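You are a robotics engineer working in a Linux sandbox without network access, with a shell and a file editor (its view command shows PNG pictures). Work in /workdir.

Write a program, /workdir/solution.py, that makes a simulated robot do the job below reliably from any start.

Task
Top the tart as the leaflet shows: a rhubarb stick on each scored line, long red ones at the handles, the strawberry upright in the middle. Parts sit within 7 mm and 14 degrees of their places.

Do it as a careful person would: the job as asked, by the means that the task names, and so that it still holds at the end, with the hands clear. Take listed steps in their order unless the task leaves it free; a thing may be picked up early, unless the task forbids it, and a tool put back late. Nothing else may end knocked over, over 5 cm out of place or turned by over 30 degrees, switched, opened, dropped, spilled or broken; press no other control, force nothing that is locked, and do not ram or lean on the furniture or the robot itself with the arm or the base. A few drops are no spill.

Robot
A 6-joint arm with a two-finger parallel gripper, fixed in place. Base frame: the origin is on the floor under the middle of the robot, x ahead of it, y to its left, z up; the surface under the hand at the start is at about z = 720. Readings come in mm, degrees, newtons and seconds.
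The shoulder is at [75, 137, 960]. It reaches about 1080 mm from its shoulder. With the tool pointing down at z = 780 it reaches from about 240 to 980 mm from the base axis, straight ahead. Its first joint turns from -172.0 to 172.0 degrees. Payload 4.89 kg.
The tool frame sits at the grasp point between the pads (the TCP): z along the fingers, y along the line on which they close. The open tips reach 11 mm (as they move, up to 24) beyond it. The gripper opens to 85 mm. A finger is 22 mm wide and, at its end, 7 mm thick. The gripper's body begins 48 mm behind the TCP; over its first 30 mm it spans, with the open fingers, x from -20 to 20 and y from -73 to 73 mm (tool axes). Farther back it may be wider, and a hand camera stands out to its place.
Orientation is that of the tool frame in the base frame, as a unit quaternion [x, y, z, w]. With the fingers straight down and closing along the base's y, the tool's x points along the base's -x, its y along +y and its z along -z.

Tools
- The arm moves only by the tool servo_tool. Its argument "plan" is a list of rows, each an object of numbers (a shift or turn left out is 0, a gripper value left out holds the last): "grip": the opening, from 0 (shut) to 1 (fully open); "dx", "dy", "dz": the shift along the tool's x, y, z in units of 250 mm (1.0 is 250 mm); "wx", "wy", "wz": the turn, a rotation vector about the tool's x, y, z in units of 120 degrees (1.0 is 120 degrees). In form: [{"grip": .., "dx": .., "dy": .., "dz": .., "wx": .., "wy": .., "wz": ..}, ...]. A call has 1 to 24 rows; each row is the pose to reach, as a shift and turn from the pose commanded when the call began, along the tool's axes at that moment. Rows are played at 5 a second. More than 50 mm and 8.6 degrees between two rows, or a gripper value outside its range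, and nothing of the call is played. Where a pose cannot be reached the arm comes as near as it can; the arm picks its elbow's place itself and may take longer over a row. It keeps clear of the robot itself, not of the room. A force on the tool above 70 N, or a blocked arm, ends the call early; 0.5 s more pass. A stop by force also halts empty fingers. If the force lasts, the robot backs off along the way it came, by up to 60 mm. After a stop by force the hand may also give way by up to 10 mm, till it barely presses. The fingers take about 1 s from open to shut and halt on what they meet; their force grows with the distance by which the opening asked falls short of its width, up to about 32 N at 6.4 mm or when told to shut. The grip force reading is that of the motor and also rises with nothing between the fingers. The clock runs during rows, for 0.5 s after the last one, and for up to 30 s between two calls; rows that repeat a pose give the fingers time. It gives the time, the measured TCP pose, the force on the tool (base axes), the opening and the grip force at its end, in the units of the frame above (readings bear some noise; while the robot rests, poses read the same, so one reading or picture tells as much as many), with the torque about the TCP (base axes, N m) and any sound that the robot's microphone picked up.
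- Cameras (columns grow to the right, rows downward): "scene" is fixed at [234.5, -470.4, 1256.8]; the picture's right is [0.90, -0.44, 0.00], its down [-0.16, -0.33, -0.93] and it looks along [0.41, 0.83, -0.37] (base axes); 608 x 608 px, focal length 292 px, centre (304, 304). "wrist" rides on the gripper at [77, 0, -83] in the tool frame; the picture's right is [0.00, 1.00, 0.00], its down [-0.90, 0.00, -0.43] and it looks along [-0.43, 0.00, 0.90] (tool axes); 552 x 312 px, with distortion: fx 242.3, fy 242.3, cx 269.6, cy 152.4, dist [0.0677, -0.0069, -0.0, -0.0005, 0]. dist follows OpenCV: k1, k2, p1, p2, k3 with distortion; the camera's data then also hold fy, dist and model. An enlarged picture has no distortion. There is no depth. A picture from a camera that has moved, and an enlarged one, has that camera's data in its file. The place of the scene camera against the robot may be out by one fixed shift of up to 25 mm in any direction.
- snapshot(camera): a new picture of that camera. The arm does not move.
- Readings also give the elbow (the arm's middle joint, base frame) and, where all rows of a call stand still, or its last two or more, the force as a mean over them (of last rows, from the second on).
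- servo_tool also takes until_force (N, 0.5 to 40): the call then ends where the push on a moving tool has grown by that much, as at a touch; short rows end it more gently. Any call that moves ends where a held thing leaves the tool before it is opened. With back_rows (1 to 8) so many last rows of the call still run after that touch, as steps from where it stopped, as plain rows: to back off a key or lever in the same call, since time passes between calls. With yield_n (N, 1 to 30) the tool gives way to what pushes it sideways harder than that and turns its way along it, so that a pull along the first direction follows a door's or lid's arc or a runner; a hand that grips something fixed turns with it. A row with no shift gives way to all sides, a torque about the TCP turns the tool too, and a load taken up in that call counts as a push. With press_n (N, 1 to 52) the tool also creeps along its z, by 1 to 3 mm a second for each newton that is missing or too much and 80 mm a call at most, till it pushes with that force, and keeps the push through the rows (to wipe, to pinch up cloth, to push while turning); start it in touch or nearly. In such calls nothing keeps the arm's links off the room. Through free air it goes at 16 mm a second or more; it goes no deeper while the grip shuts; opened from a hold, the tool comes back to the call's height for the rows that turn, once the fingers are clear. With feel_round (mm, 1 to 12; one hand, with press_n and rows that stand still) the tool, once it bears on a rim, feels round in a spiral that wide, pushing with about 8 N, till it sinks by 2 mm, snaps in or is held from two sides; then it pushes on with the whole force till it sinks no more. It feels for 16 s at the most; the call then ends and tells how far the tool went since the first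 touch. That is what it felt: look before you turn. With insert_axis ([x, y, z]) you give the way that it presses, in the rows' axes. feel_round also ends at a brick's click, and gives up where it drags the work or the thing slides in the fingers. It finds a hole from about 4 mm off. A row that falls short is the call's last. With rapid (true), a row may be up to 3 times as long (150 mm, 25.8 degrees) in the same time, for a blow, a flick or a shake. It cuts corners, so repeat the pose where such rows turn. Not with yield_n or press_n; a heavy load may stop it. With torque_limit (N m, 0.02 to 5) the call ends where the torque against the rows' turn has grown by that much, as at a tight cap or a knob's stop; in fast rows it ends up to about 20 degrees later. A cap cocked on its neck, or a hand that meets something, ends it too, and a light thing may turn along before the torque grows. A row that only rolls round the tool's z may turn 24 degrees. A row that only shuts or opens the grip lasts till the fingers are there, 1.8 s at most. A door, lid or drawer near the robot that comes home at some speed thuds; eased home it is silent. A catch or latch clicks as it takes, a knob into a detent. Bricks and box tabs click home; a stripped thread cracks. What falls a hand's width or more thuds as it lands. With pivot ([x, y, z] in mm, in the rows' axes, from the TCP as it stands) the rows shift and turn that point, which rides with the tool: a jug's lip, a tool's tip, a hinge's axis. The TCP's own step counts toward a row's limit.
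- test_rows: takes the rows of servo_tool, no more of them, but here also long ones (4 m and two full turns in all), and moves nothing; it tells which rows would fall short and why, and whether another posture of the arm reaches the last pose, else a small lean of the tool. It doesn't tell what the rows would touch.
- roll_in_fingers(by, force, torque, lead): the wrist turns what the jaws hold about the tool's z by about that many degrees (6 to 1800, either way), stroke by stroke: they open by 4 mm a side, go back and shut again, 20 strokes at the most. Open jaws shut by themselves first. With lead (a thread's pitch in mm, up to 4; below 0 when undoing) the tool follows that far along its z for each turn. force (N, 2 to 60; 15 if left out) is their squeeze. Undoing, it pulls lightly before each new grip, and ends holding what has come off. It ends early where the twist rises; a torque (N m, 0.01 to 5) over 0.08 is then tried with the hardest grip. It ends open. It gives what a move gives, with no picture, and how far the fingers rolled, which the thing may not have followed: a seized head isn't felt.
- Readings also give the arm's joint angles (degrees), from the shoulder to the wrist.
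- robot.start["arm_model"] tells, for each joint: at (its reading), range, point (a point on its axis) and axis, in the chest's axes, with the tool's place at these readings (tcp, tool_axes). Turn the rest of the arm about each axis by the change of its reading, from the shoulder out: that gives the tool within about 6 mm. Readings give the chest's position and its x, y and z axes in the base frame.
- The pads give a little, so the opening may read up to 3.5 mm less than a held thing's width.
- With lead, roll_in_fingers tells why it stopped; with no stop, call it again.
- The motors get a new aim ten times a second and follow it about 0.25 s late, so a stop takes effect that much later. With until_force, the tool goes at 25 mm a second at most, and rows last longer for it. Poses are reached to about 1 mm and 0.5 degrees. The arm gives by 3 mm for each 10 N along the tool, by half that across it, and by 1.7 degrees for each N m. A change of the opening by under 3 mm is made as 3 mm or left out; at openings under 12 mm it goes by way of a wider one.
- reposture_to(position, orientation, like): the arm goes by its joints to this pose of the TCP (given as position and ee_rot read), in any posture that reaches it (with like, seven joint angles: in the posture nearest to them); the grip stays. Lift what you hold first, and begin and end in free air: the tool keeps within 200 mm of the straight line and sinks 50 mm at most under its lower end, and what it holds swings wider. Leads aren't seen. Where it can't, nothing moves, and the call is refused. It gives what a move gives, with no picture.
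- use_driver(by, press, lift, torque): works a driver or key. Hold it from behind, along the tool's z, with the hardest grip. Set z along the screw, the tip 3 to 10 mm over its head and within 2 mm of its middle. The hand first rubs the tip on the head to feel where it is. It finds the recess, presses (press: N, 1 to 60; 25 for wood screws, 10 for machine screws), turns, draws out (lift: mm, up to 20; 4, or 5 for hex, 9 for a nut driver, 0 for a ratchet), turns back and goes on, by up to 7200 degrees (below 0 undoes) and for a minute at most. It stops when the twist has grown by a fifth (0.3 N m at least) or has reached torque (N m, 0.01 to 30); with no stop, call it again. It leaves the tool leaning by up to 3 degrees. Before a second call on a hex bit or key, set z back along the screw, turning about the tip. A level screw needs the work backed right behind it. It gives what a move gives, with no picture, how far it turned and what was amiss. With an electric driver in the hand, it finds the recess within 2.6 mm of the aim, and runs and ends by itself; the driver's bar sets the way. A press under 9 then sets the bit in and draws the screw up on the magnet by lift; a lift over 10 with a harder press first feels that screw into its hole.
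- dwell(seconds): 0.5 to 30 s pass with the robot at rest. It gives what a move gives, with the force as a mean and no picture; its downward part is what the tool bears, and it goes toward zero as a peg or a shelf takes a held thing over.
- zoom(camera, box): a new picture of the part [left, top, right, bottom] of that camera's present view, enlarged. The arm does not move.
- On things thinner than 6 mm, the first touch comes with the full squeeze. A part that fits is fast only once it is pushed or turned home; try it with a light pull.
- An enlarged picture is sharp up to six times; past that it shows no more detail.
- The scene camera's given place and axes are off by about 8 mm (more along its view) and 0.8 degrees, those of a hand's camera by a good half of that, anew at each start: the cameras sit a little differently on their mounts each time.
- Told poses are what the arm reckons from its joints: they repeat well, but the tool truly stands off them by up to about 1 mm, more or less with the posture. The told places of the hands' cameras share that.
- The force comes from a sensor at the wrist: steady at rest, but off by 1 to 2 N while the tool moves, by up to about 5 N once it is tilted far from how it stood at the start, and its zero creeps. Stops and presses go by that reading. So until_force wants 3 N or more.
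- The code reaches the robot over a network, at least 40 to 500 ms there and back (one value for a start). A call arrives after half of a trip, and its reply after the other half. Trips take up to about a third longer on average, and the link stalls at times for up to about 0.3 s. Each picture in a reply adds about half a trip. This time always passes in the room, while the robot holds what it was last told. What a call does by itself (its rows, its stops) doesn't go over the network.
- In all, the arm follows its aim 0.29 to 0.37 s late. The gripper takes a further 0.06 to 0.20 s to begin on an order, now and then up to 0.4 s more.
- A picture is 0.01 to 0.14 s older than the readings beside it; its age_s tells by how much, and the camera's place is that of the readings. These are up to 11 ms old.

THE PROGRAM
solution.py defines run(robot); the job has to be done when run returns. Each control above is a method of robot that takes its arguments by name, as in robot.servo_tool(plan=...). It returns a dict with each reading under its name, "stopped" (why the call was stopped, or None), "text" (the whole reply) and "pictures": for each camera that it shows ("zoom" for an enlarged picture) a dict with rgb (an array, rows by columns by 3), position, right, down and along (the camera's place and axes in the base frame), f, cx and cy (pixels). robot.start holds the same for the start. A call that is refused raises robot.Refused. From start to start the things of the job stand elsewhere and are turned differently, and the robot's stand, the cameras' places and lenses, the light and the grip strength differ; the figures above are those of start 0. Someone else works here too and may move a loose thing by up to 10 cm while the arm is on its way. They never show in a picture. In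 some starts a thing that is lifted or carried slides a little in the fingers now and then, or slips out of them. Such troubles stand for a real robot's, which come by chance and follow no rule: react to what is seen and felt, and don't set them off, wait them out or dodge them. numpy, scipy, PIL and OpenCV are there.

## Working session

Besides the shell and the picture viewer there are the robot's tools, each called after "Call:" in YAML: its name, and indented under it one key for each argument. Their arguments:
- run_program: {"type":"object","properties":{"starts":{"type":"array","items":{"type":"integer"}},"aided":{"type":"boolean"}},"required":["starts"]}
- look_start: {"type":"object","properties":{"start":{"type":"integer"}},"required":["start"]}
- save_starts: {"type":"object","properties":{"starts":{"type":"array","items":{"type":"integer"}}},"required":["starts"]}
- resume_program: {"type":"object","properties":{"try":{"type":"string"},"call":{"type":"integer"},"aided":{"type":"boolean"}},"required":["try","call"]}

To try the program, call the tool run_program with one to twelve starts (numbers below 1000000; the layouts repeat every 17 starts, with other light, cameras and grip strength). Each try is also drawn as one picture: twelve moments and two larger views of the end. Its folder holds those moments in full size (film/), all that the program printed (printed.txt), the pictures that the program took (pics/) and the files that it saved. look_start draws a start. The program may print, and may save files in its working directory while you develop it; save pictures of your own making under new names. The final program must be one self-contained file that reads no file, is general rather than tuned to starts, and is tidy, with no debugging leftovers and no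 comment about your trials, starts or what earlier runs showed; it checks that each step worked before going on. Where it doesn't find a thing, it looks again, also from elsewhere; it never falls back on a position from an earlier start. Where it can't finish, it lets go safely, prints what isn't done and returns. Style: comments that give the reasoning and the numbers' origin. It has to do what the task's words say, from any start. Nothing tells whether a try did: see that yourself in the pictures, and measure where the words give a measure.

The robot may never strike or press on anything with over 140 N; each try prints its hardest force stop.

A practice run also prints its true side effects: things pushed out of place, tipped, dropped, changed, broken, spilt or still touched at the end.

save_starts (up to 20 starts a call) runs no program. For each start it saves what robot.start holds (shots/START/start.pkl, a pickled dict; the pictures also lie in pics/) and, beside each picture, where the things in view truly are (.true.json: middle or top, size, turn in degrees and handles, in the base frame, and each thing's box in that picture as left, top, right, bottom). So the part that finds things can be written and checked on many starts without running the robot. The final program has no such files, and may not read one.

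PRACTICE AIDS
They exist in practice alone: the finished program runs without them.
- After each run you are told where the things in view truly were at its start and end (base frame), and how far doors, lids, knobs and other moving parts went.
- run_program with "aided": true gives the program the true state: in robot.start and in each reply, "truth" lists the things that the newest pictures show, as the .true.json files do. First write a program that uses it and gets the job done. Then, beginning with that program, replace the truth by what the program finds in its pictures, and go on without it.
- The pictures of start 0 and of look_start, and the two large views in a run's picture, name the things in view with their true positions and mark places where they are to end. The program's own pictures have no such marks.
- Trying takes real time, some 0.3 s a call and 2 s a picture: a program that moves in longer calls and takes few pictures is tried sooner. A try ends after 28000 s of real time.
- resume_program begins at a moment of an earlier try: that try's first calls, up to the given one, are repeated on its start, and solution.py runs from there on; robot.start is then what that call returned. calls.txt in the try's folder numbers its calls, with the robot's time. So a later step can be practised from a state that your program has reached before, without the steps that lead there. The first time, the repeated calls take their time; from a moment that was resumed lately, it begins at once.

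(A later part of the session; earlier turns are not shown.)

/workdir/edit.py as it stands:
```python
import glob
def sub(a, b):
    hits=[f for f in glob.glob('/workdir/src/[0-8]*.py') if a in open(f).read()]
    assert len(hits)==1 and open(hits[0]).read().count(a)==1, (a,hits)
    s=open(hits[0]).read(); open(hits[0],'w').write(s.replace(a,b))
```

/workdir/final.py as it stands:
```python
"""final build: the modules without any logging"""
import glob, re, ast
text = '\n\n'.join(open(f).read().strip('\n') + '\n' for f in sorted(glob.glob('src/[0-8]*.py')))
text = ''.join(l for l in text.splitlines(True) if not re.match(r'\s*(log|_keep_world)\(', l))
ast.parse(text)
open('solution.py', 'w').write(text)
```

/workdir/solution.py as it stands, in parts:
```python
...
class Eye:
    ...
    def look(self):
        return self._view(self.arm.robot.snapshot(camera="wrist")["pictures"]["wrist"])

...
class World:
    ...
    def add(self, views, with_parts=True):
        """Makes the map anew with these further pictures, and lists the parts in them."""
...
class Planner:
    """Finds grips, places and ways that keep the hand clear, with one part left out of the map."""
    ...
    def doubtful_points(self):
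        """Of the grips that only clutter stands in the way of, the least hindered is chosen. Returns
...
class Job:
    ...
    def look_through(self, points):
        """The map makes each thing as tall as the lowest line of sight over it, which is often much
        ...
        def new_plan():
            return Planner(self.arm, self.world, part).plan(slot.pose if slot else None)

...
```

```bash
cd /workdir; cat > tmp/e2.py <<'E'
import sys; sys.path.insert(0,'/workdir')
from edit import sub
sub('''            points = None if new_plan() else Planner(self.arm, self.world, part).doubtful_points()
            if points is None:
                break
            self.look_through(points)
''','''            points = None if new_plan() else Planner(self.arm, self.world, part).doubtful_points()
            if points is None or not self.look_through(points):
                break
''')
sub('''        too tall. A picture that shows the table behind these points proves them to be free air."""''',
'''        too tall. A picture that shows the table behind these points proves them to be free air.
        Returns whether a place for such a picture was reached."""''')
sub('''                        world.add([self.eye.look()], with_parts=False)
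                        return
                    break
''','''                        world.add([self.eye.look()], with_parts=False)
                        return True
                    break
        return False
''')
E
python3 tmp/e2.py; python3 final.py; wc -l solution.py; grep -n "log(" solution.py | grep -v np.log; awk 'length>120' solution.py; python3 -m pyflakes solution.py 2>&1 | head; cat src/30_tart.py src/40_parts.py
```

```text
1926 solution.py
53:        """log(R/G), log(G/B) and log brightness. Shade leaves the first two alone and a
python3.13: No module named pyflakes
# --------------------------------------------------------------------------- the tart

FILLING_DEPTH = 22.0      # the filling's top above the table
FILLING_COLOUR = (0.16, 0.50)
CRUST_RADII, CRUST_HEIGHT = (111.0, 129.0), 12.0       # height above the filling
TEXTURE_CELL = 0.5


def table_pixels(view):
    """The table is the only large thing that is bluer than grey."""
    a, b, _ = view.colour
    return view.clear & (a + b < 0.02) & (b < 0.14)


def white_pixels(view):
    """The warm white of the boards and the dish."""
    a, b, _ = view.colour
    return view.clear & (a + b >= 0.02) & (np.abs(a - 0.06) < 0.11) & (b < 0.27)


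def masked_blur(image, mask, sigma):
    mask = mask.astype(np.float32)
    return cv2.GaussianBlur(image * mask, (0, 0), sigma) / (cv2.GaussianBlur(mask, (0, 0), sigma) + 1e-3)


def tart_candidates(view, centre, half):
    """Places level with `centre`, and up to `half` mm to each side of it, that look like an
    even yellow disc with a cool-coloured ring round it; best first."""
    cell = 5
    grid = level_grid(centre, half, cell, centre[2])
    a, b = view.sample(view.colour[0], grid), view.sample(view.colour[1], grid)
    seen = view.sample(view.clear, grid) > 0.99
    yellow = b - 0.7 * np.abs(a - FILLING_COLOUR[0])
    radius = np.linalg.norm(level_grid((0, 0), 180, cell, 0), axis=-1)

    def mean(image, area):
        kernel = area.astype(np.float32) / area.sum()
        total, share = (cv2.filter2D(np.float32(i), -1, kernel, borderType=cv2.BORDER_CONSTANT)
                        for i in (image * seen, seen))
        return total / np.maximum(share, 0.3), share

    inside, share = mean(yellow, radius < 95)
    spread = np.sqrt(np.maximum(mean(yellow ** 2, radius < 95)[0] - inside ** 2, 0))
    around = mean(a + b, (radius > 145) & (radius < 175))[0]
    score = np.where(share > 0.5, inside - spread - 0.6 * around, -9)
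    places = []
    while score.max() > 0.2 and len(places) < 3:
        places.append(grid.reshape(-1, 3)[score.argmax()])
        score[np.linalg.norm(grid - places[-1], axis=-1) < 150] = -9
    return places


def filling_texture(view, points):
    """The filling's fine pattern (bubbles, scored lines) at `points`, and where filling is seen."""
    a, b, brightness = view.colour
    filling = view.clear & (b > 0.35) & (a > -0.03) & (a < 0.33) & (b > 1.7 * a)
    filling = cv2.morphologyEx(filling.astype(np.uint8), cv2.MORPH_CLOSE, np.ones((3, 3)))
    filling = cv2.erode(filling, np.ones((5, 5)))
    seen = view.sample(filling, points) > 0.99
    brightness = view.sample(brightness, points)
    fine = masked_blur(brightness, seen, 0.8) - masked_blur(brightness, seen, 3 / TEXTURE_CELL)
    return np.clip(fine, -0.08, 0.08) * seen, seen


def best_shift(image, patch):
    """Where `patch` fits best in the larger `image`: mm from the middle, and the correlation."""
    score = np.nan_to_num(cv2.matchTemplate(image, patch, cv2.TM_CCORR_NORMED))
    row, column = np.unravel_index(score[1:-1, 1:-1].argmax(), np.subtract(score.shape, 2))
    near = score[row:row + 3, column:column + 3]
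    peak = [index + 1 + np.clip((c - a) / max(2 * (2 * b - a - c), 1e-9), -1, 1)
            for index, (a, b, c) in ((column, near[1]), (row, near[:, 1]))]
    return (peak - (np.array(score.shape[::-1]) - 1) / 2) * TEXTURE_CELL, float(near[1, 1])


def calibrate(views, centre):
    """The hand camera's mounting error and the filling's height, such that the filling's
    pattern falls on the same places in all views. Returns (fix, z, rms in mm) or None."""
    x = np.r_[np.zeros(6), centre[2]]
    for search in (50, 8):                                   # cells, for the first and the second pass
        cams = [view.corrected(x[:6]) for view in views]
        grid = level_grid(centre, 130, TEXTURE_CELL, x[6])
        maps = [filling_texture(cam, grid) for cam in cams]
        pairs = []
        for i, j in combinations(range(len(cams)), 2):
            shift, _ = best_shift(np.pad(maps[j][0], search), maps[i][0])
            dx, dy = np.round(shift / TEXTURE_CELL).astype(int)
            here, there = [], []
            for row, column in product(range(100, 421, 40), repeat=2):
                a = np.s_[row - 30:row + 30, column - 30:column + 30]
                b = np.s_[row + dy - 40:row + dy + 40, column + dx - 40:column + dx + 40]
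                if min(maps[i][1][a].mean(), maps[j][1][b].mean()) > 0.85:
                    step, score = best_shift(maps[j][0][b], maps[i][0][a])
                    if score > 0.45:
                        here.append(grid[row, column])
                        there.append(grid[row + dy, column + dx] + np.r_[step, 0])
            if here:
                pairs.append((i, j, cams[i].project(here), cams[j].project(there)))
        if len({i for pair in pairs for i in pair[:2]}) < len(views):
            return None

        def misfit(x):
            cams = [view.corrected(x[:6]) for view in views]
            gaps = [(cams[i].on_plane(a, x[6]) - cams[j].on_plane(b, x[6]))[:, :2] for i, j, a, b in pairs]
            # The mounting is known to be off by some 5 mm and half a degree at most.
            return np.r_[np.concatenate(gaps).ravel(), x[:3] / 5, x[3:6] / 0.01]

        fit = least_squares(misfit, x, loss="soft_l1", f_scale=0.5, x_scale=[1, 1, 1, .003, .003, .003, 1])
        x = fit.x
    return x[:6], x[6], float(np.sqrt(np.mean(fit.fun[:-6] ** 2)))


def read_scored_lines(view, centre):
    """The tart's frame (origin in the middle, x along a short line) from its twelve lines, or None."""
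    grid = level_grid(centre, 140, TEXTURE_CELL, centre[2])
    darkness = -cv2.GaussianBlur(filling_texture(view, grid)[0], (0, 0), 1.0)
    # All twelve lines run from 57.5 to 107.5 mm; every second one has an inner line, 21 to 53 mm.
    spokes = [np.outer(np.arange(58, 106, 0.5), heading(30 * k)) for k in range(12)]
    spokes = np.vstack(spokes + [np.outer(np.arange(22, 52, 0.5), heading(30 + 60 * k)) for k in range(6)])

    def lines(angle):
        return (spokes @ turn(UP, angle).T)[:, :2]

    def contrast(x):
        cells = (lines(x[2]) + x[:2] + 140) / TEXTURE_CELL
        return ndimage.map_coordinates(darkness, cells.T[::-1], order=1).mean()

    fits = []
    for angle in np.arange(0, 60, 0.75):
        patch = np.zeros((441, 441), np.float32)
        patch[tuple(np.round(lines(angle) / TEXTURE_CELL + 220).astype(int).T[::-1])] = 1
        guess = np.r_[best_shift(darkness, patch)[0], angle]
        fits.append((contrast(guess), guess))
    score, guess = max(fits, key=lambda fit: fit[0])
    if score <= 1.25 * np.median([fit[0] for fit in fits]):
        return None
    x = minimize(lambda x: -contrast(x) / score, guess, method="Nelder-Mead",
                 options={"initial_simplex": guess + np.vstack([np.zeros(3), 0.4 * np.eye(3)])}).x
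    return Pose(centre + np.r_[x[:2], 0], turn(UP, x[2]))


def turned_to_handles(frame, views):
    """The frame with x on that short line which ends at the handles, or None if none does.
    They are white and stand out from 128 to 146 mm, a little above the filling."""
    radius, side = np.meshgrid(np.r_[-141:-131:2, 133:143:2], np.arange(-18, 19, 3))
    handles = np.stack([radius, side, np.full(radius.shape, 5)], -1)
    for angle in (0, 60, 120):
        turned = Pose(frame.p, turn(UP, angle) @ frame.axes)
        white = sum(view.sample(white_pixels(view), turned.apply(handles)).sum() for view in views)
        seen = sum(view.sample(view.clear, turned.apply(handles)).sum() for view in views)
        if white > 0.6 * seen:
            return turned
    return None


def filling_pattern(views, tart):
    """The pattern of the bare filling in the tart's own frame, by which it is known again."""
    points = tart.apply(level_grid((0, 0), CRUST_RADII[0], TEXTURE_CELL, 0))
    textures, seen = np.sum([filling_texture(view, points) for view in views], 0)
    return np.float32(textures / np.maximum(seen, 1))


def match_pattern(view, pattern, tart, reach, angles=(0,)):
    """The tart's frame, up to `reach` mm from `tart` and turned by one of `angles`, at which the
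    filling in the picture best fits its pattern. Returns their correlation as well."""
    def match(angle):
        frame = Pose(tart.p, turn(UP, angle) @ tart.axes)
        texture, seen = filling_texture(view, frame.apply(level_grid((0, 0), CRUST_RADII[0] + reach, TEXTURE_CELL, 0)))
        shift, score = best_shift(texture, pattern)
        share = np.clip(seen.sum() / np.count_nonzero(pattern), 0.005, 1)     # what is hidden doesn't count
        return Pose(frame.apply(np.r_[shift, 0]), frame.axes), score / np.sqrt(share)

    return max(map(match, angles), key=lambda found: found[1])


def tart_in_place(view, pattern, tart):
    """Whether a close picture shows the filling where it was. Its pattern then correlates by
    about 0.6, or half that between many parts, and by under 0.2 in any other place."""
    frame, score = match_pattern(view, pattern, tart, 4)
    return score > 0.2 and np.linalg.norm(frame.p - tart.p) < 3


def locate_tart(view, pattern, tart):
    """The tart's frame in a picture of all of it, if that lies within 110 mm of `tart`; or None.
    Among so many places and turns, the best wrong one correlates by up to 0.3."""
    for reach, angles in ((4, (0,)), (110, range(-45, 46, 2))):
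        rough, _ = match_pattern(view, pattern, tart, reach, angles)
        frame, score = match_pattern(view, pattern, rough, 4, np.arange(-1.5, 1.6, 0.25))
        if score > 0.4:
            return frame
    return None
# --------------------------------------------------------------------------- the parts

# A stick's cross-section, measured on its cut end: (share of the half width, height in mm).
# The underside is flat; the back has four ribs and is a little lopsided.
SECTION = np.array([(0.94, -8.0), (1.015, -1.6), (0.875, 2.0), (0.89, 4.85), (0.62, 5.55), (0.555, 7.7), (0.2, 6.9),
                    (-0.365, 8.05), (-0.63, 5.75), (-0.79, 6.1), (-0.865, 2.6), (-0.995, 1.0), (-0.945, -8.0)])
# How often each of those corners shows as a line; the blunt ones are rounded off.
CREASES = np.array([0.9, 0.1, 0.35, 0.9, 0.45, 0.9, 0.15, 0.9, 0.9, 0.9, 0.4, 0.75, 0.9])
RESTING_ROLLS = (0, 87, 108, -177, -102)       # degrees; the faces of its hull that it can lie on
BERRY_FLANK = 115                              # degrees; how far a toppled strawberry is tipped


def stick_corners(length, width):
    """A prism along x: first the corners of one end, in order, then those of the other."""
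    return np.array([(end * length / 2, y * width / 2, z) for end in (1, -1) for y, z in SECTION])


def berry_corners():
    """It stands on its cut end, tip up. The profile is (radius, height)."""
    profile = [(9, 0), (12.4, 2.6), (13.8, 6), (14.1, 9.5), (13.3, 14.5), (11.1, 20), (7.6, 26), (4.4, 28.5), (1, 29.3)]
    return np.vstack([ring(radius, z - 14.5, 24) for radius, z in profile])


CORNERS = {"strawberry": berry_corners(), "pink": stick_corners(32, 15.8),
           "red": stick_corners(50, 18.5), "green": stick_corners(50, 18.5)}
SIZE = {kind: np.ptp(corners, axis=0) for kind, corners in CORNERS.items()}


class Part:
    """A stick or the strawberry. Its frame lies in its middle, x along a stick, z up."""

    def __init__(self, kind, pose, quality=0.0):
        self.kind, self.pose, self.quality = kind, pose, quality
        self.placed = False
        self.certainty = 0.0            # the log odds that it is rolled as its pose says
        self.failures = 0
        self.failed_grips = []          # the tool's axes

    @property
    def corners(self):
        return self.pose.apply(CORNERS[self.kind])

    def surroundings(self, mm):
        """Points that take in the part and so many mm round it."""
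        return np.vstack([self.corners + offset for offset in ring(mm, 0, 8)])

    def overlaps(self, other):
        """Whether the two share so much ground that they must be the same thing."""
        if np.linalg.norm(self.pose.p - other.pose.p) > 50:
            return False
        a, b = (cv2.convexHull(np.float32(part.corners[:, :2])) for part in (self, other))
        return cv2.intersectConvexConvex(a, b)[0] > 0.3 * min(cv2.contourArea(a), cv2.contourArea(b))


def redness(view):
    # Table, boards, wood and pastry all lie near a = b / 2; pink reads 0.45, red 1.2.
    return view.colour[0] - 0.5 * view.colour[1]


def skin(view, kind):
    """Positive on the skin of that kind of part; zero about half way through its blurred edge."""
    a, b, _ = view.colour
    if kind == "green":
        return np.minimum(b - 2.2 * a - 0.62, 2 * (b - 0.38))
    return redness(view) - (0.22 if kind == "pink" else 0.33)


def silhouette(view, kind, pose):
    """The corners on the part's outline in the picture, in order: in space and as pixels."""
    corners = pose.apply(CORNERS[kind])
    pixels = view.project(corners)
    order = cv2.convexHull(pixels.astype(np.float32), returnPoints=False).ravel()
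    return corners[order], pixels[order]


def in_full_view(view, kind, pose):
    pixels = np.round(silhouette(view, kind, pose)[1]).astype(int)
    if pixels.min() < 2 or (pixels >= [view.width - 2, view.height - 2]).any():
        return False
    return view.clear[pixels[:, 1], pixels[:, 0]].mean() > 0.8


def cover(view, kind, pose):
    """The share of the part's silhouette that shows its colour."""
    inside = np.zeros((view.height, view.width), np.uint8)
    cv2.fillConvexPoly(inside, np.round(silhouette(view, kind, pose)[1]).astype(np.int32), 1)
    return ((skin(view, kind) > 0) & (inside > 0)).sum() / max(inside.sum(), 1)


def best_template(view, mask, kind, point, reach):
    """The level pose within `reach` mm of `point` whose silhouette covers most of `mask`
    and has least of it in a 3 mm band around. Returns (score, pose)."""
    scale = view.f[0] / max((point - view.position) @ view.axes[:, 2], 30)     # pixels per mm
    shrink = 1.2 / scale
    half, slack = 52, int(1.2 * reach)
    corner = view.project(point) * shrink - half
    to_window = np.float32([[shrink, 0, slack - corner[0]], [0, shrink, slack - corner[1]]])
    window = cv2.warpAffine(mask.astype(np.float32), to_window, (2 * (half + slack),) * 2)
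    best = (-1.0, None)
    for yaw in [0] if kind == "strawberry" else range(0, 180, 12):
        pose = Pose(point, turn(UP, yaw))
        inside = np.zeros((2 * half, 2 * half), np.uint8)
        outline = (silhouette(view, kind, pose)[1] * shrink - corner) * 16
        cv2.fillConvexPoly(inside, np.round(outline).astype(np.int32), 1, shift=4)
        band = cv2.dilate(inside, disc(4)) - inside
        template = np.float32(inside / max(inside.sum(), 1) - 0.7 * band / max(band.sum(), 1))
        _, score, _, place = cv2.minMaxLoc(cv2.matchTemplate(window, template, cv2.TM_CCORR))
        if score > best[0]:
            pixel = view.project(point) + (np.array(place) - slack) / shrink
            best = (score, Pose(view.on_plane(pixel, point[2]), pose.axes))
    return best


def spot_parts(view, level, known):
    """Rough poses of the parts in a picture, other than the `known` ones. `level(point)` is
    the height of what they lie on."""
    def rub_out(mask, part, margin):
        outline = np.round(np.clip(silhouette(view, part.kind, part.pose)[1], -9999, 9999)).astype(np.int32)
        scale = view.f[0] / np.linalg.norm(part.pose.p - view.position)
        cv2.fillConvexPoly(mask, outline, 0)
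        cv2.polylines(mask, [outline], True, 0, int(2 * margin * scale) + 1)

    found = []
    for kinds in (("pink", "red", "strawberry"), ("green",)):
        mask = (skin(view, kinds[0]) > 0).astype(np.uint8)
        mask = cv2.morphologyEx(mask, cv2.MORPH_CLOSE, disc(1))
        for part in known:
            rub_out(mask, part, 1.5)
        left = mask.copy()
        for _ in range(40):
            # Start from the thickest spot left, so that parts that touch are taken one by one.
            depth = cv2.distanceTransform(left, cv2.DIST_L2, 3)
            _, thickest, _, pixel = cv2.minMaxLoc(depth)
            if thickest < 2.5:
                break
            point = view.on_plane(pixel, level(view.on_plane(pixel, level(view.position))) + 8)
            scale = view.f[0] / np.linalg.norm(point - view.position)
            core = np.zeros_like(mask)
            cv2.circle(core, pixel, int(thickest) + 1, 1, -1)
            fits = []
            if 3 < thickest / scale < 30:
                # Pink reads about 0.45 and red 1.2, or as little as 0.6 where it gleams.
                darkness = np.clip((np.percentile(redness(view)[core > 0], 70) - 0.55) / 0.35, 0, 1)
                for kind in kinds:
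                    centre = view.on_plane(pixel, point[2] - 8 + SIZE[kind][2] / 2)
                    score, pose = best_template(view, mask, kind, centre, SIZE[kind][0] / 2 - 4)
                    wrong_shade = {"green": 0, "pink": darkness}.get(kind, 1 - darkness)
                    fits.append(Part(kind, pose, score - 0.2 * wrong_shade))
            part = max(fits, key=lambda fit: fit.quality, default=None)
            left[core > 0] = 0
            if part and part.quality > 0.45:
                rub_out(left, part, 2.5)
                twin = any(np.linalg.norm(other.pose.p - part.pose.p) < 10 for other in found)
                if not twin and in_full_view(view, part.kind, part.pose):
                    found.append(part)
    return found


def skin_outline(view, kind, pose):
    """Points all round the skin as the camera sees it, the outward normal at each, and which of
    them lie on a stick's ends. A cut end is pale, so the skin stops at its near edge."""
    if kind == "strawberry":
        hull = silhouette(view, kind, pose)[0]
        runs = [(np.vstack([hull, hull[:1]]), 100, False)]
    else:
        eye = pose.inverse().apply(view.position)[1:]
        section = CORNERS[kind][:len(CORNERS[kind]) // 2]
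        rays = section[:, 1:] - eye
        angles = np.arctan2(rays @ [-eye[1], eye[0]], -rays @ eye)
        first, count = angles.argmin(), (angles.argmax() - angles.argmin()) % len(section) + 1
        near = np.roll(section, -first, 0)[:count]
        one, other = pose.apply(near), pose.apply(near[::-1] * [-1, 1, 1])
        runs = [(one, 22, True), ([one[-1], other[0]], 28, False), (other, 22, True), ([other[-1], one[0]], 28, False)]
    points, edges, at_end = [], [], []
    for corners, count, is_end in runs:
        steps = np.diff(corners, axis=0)
        lengths = np.r_[0, np.cumsum(np.linalg.norm(np.diff(view.project(corners), axis=0), axis=1) + 1e-6)]
        where = np.interp((np.arange(count) + 0.5) / count * lengths[-1], lengths, np.arange(len(lengths)))
        index = where.astype(int)
        points.append(np.asarray(corners)[index] + steps[index] * (where % 1)[:, None])
        edges.append(steps[index])
        at_end += [is_end] * count
    points = np.vstack(points)
    normals = np.cross(np.vstack(edges), points - view.position)
    normals /= np.linalg.norm(normals, axis=1, keepdims=True)
    return points, normals * np.sign(np.sum(normals * (points - points.mean(0)))), np.array(at_end)


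def outline_gaps(view, kind, pose, reach, ends_only=False):
    """Points of the model's outline, their normals, and how far along these (within `reach` mm)
    the skin ends in the picture; NaN where it doesn't."""
    points, normals, at_end = skin_outline(view, kind, pose)
    steps = np.linspace(-reach, reach, 41)
    profile = view.sample(closed_skin(view, kind), points[:, None] + normals[:, None] * steps[:, None])
    # A cut face that shows is tinted almost like skin.
    along = (np.vstack([points, view.position]) - pose.p) @ pose.axes[:, 0]
    profile[at_end & (along[:-1] * along[-1] > along[:-1] ** 2)] -= 0.15
    inner, outer = profile[:, :-1], profile[:, 1:]
    places = steps[:-1] + (steps[1] - steps[0]) * inner / np.maximum(inner - outer, 1e-6)
    places = np.where((inner > 0) & (outer < 0), places, np.inf)
    gaps = np.take_along_axis(places, np.abs(places).argmin(1)[:, None], 1)[:, 0]
    used = at_end if ends_only and at_end.any() else slice(None)
    return points[used], normals[used], np.where(np.isfinite(gaps), gaps, np.nan)[used]


@lru_cache(maxsize=8)
def closed_skin(view, kind):
    """Highlights and seeds leave holes in the skin, whose edges would draw the outline in."""
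    image = skin(view, kind)
    if kind == "strawberry":
        whole = ndimage.binary_fill_holes(image > 0)
    else:
        whole = cv2.morphologyEx((image > 0).astype(np.uint8), cv2.MORPH_CLOSE, disc(2)) > 0
    return np.where(whole & (image <= 0), np.float32(0.05), image)


FREE, FLAT = (20, 20, 20, 40, 40, 40), (20, 20, 0.03, 0.03, 0.03, 40)


def fit_outline(views, kind, start, leeway, frame=np.eye(3), ends_only=False):
    """Moves the part's model until its outline lies on the skin's edge in all views.

    `leeway` is how far it may be off `start`: mm along and degrees about the axes of `frame`.
    Returns the share of the outline that fits, and the pose."""
    prior = np.kron(np.eye(2), frame.T) / np.r_[leeway[:3], np.radians(leeway[3:])][:, None]
    pose = start
    for reach in (8, 7, 5, 5, 3.5, 3.5, 2.5, 2.5, 2, 1.5, 1.5, 1.5):
        off = np.r_[pose.p - start.p, Rotation.from_matrix(pose.axes @ start.axes.T).as_rotvec()]
        rows, wanted = [prior], [-prior @ off]
        for view in views:
            points, normals, gaps = outline_gaps(view, kind, pose, reach, ends_only)
            seen = np.isfinite(gaps)
            weight = 1 / np.hypot(1, gaps[seen] / (0.25 * reach))
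            rows.append(weight[:, None] * np.hstack([normals, np.cross(points - pose.p, normals)])[seen])
            wanted.append(weight * gaps[seen])
        step = np.linalg.lstsq(np.vstack(rows), np.concatenate(wanted), rcond=None)[0]
        pose = Pose(pose.p + step[:3], Rotation.from_rotvec(step[3:]).as_matrix() @ pose.axes)
    gaps = np.concatenate([outline_gaps(view, kind, pose, 1.5, ends_only)[2] for view in views])
    width = 0.8 if kind == "strawberry" else 0.5         # its rim gleams
    return float(np.nansum(np.exp(-0.5 * (gaps / width) ** 2)) / len(gaps)), pose


def resting(kind, axes, ground):
    """The pose of a part with these axes that lies on the point `ground`."""
    return Pose(ground - (CORNERS[kind] @ axes.T)[:, 2].min() * UP, axes)


def lengthwise_lines(view, kind, pose, across):
    """The lines that run along a stick in the picture: their places (mm along `across`, in
    the plane through its axis) and their steps in log brightness."""
    step = 0.1
    u, x = np.meshgrid(np.arange(-18, 18, step), np.linspace(-1, 1, 21) * (SIZE[kind][0] / 2 - 8))
    blur = max(0.13, 0.8 * np.linalg.norm(view.position - pose.p) / view.f[0]) / step
    profiles = []
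    for skew in np.radians(np.arange(-3, 3.1, 0.5)):     # the lines are sharpest when followed exactly
        points = pose.apply(np.dstack([x, (u + skew * x)[..., None] * across]))
        logs = np.log([view.sample(view.rgb[..., channel], points) + 10 for channel in range(3)])
        steps = ndimage.gaussian_filter1d(logs, blur, order=1) * blur * np.sqrt(2 * np.pi)
        steps *= view.sample(view.clear, points) > 0.99
        profiles.append(np.sqrt(np.mean(np.median(steps, 1) ** 2, 0)))
    peaks, found = find_peaks(max(profiles, key=np.linalg.norm), prominence=0.012, wlen=int(9 * blur) | 1)
    return u[0, peaks], found["prominences"]


def crease_evidence(view, kind, pose, rolls):
    """For a stick on the axis of `pose`, rolled by each of `rolls`: the log likelihood of the lines
    in the picture. An outline says little about which way up a stick lies, but its back shows
    sharp lines and its underside none."""
    eye = pose.inverse().apply(view.position)[1:]
    sight = -unit(eye)
    across = np.array([-sight[1], sight[0]])
    lines, contrast = lengthwise_lines(view, kind, pose, across)
    # Streaks in the skin change the brightness by up to 4 per cent, creases mostly by over 10.
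    odds = np.minimum(0.45 + (contrast / 0.033) ** 2.7, 150)
    shifts, spread = np.arange(-4, 4.01, 0.1), 0.22       # mm: the pose's error, and that of one line
    evidence = []
    for roll in rolls:
        rays = CORNERS[kind][:len(SECTION), 1:] @ turn(X_AXIS, roll)[1:, 1:].T - eye
        depth = rays @ sight
        place = rays @ across / depth * np.linalg.norm(eye)
        share = (place[:, None] - place) / (np.roll(place, -1) - place + 1e-9)
        behind = depth[:, None] - (depth + share * (np.roll(depth, -1) - depth))
        chance = CREASES * ~((share > 0) & (share < 1) & (behind > 0.1)).any(1)
        chance[[place.argmin(), place.argmax()]] = 0.9
        # Corners that fall close together make one line between them.
        weight = chance / np.maximum(np.exp(-0.5 * ((place[:, None] - place) / 0.45) ** 2) @ chance, 1e-3)
        gaps = (shifts[:, None] + place)[..., None] - lines
        met = np.exp(-0.5 * (gaps / spread) ** 2) @ odds / (spread * np.sqrt(2 * np.pi))
        evidence.append((np.log(1 - chance + chance * met) @ weight).max())
    return np.array(evidence)


def find_roll(views, kind, pose, uneven):
    """How a stick on the axis of `pose` is rolled. Returns the frame of that axis, the roll about
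    it, and the log odds against any quite different roll."""
    rolls = np.arange(-180, 180, 3)
    resting_there = np.abs(wrap(rolls[:, None] - RESTING_ROLLS)).min(1) < 5
    # Most lie right way up, and only an edge or a neighbour holds one at an odd roll.
    prior = 2.5 * (np.abs(rolls) < 30) - (1 if uneven else 4) * ~resting_there
    frames = []
    for along in (pose.axes[:, 0], -pose.axes[:, 0]):            # the section is lopsided
        side = unit(np.cross(UP, along))
        frames.append(Pose(pose.p, np.column_stack([along, side, np.cross(along, side)])))
    evidence = np.array([prior + sum(crease_evidence(view, kind, frame, rolls) for view in views) for frame in frames])
    end, best = np.unravel_index(evidence.argmax(), evidence.shape)
    different = np.abs(wrap(np.array([rolls, -rolls]) - rolls[best] * (1, -1)[end])) > 35
    return frames[end], rolls[best], evidence.max() - evidence[different].max()
```

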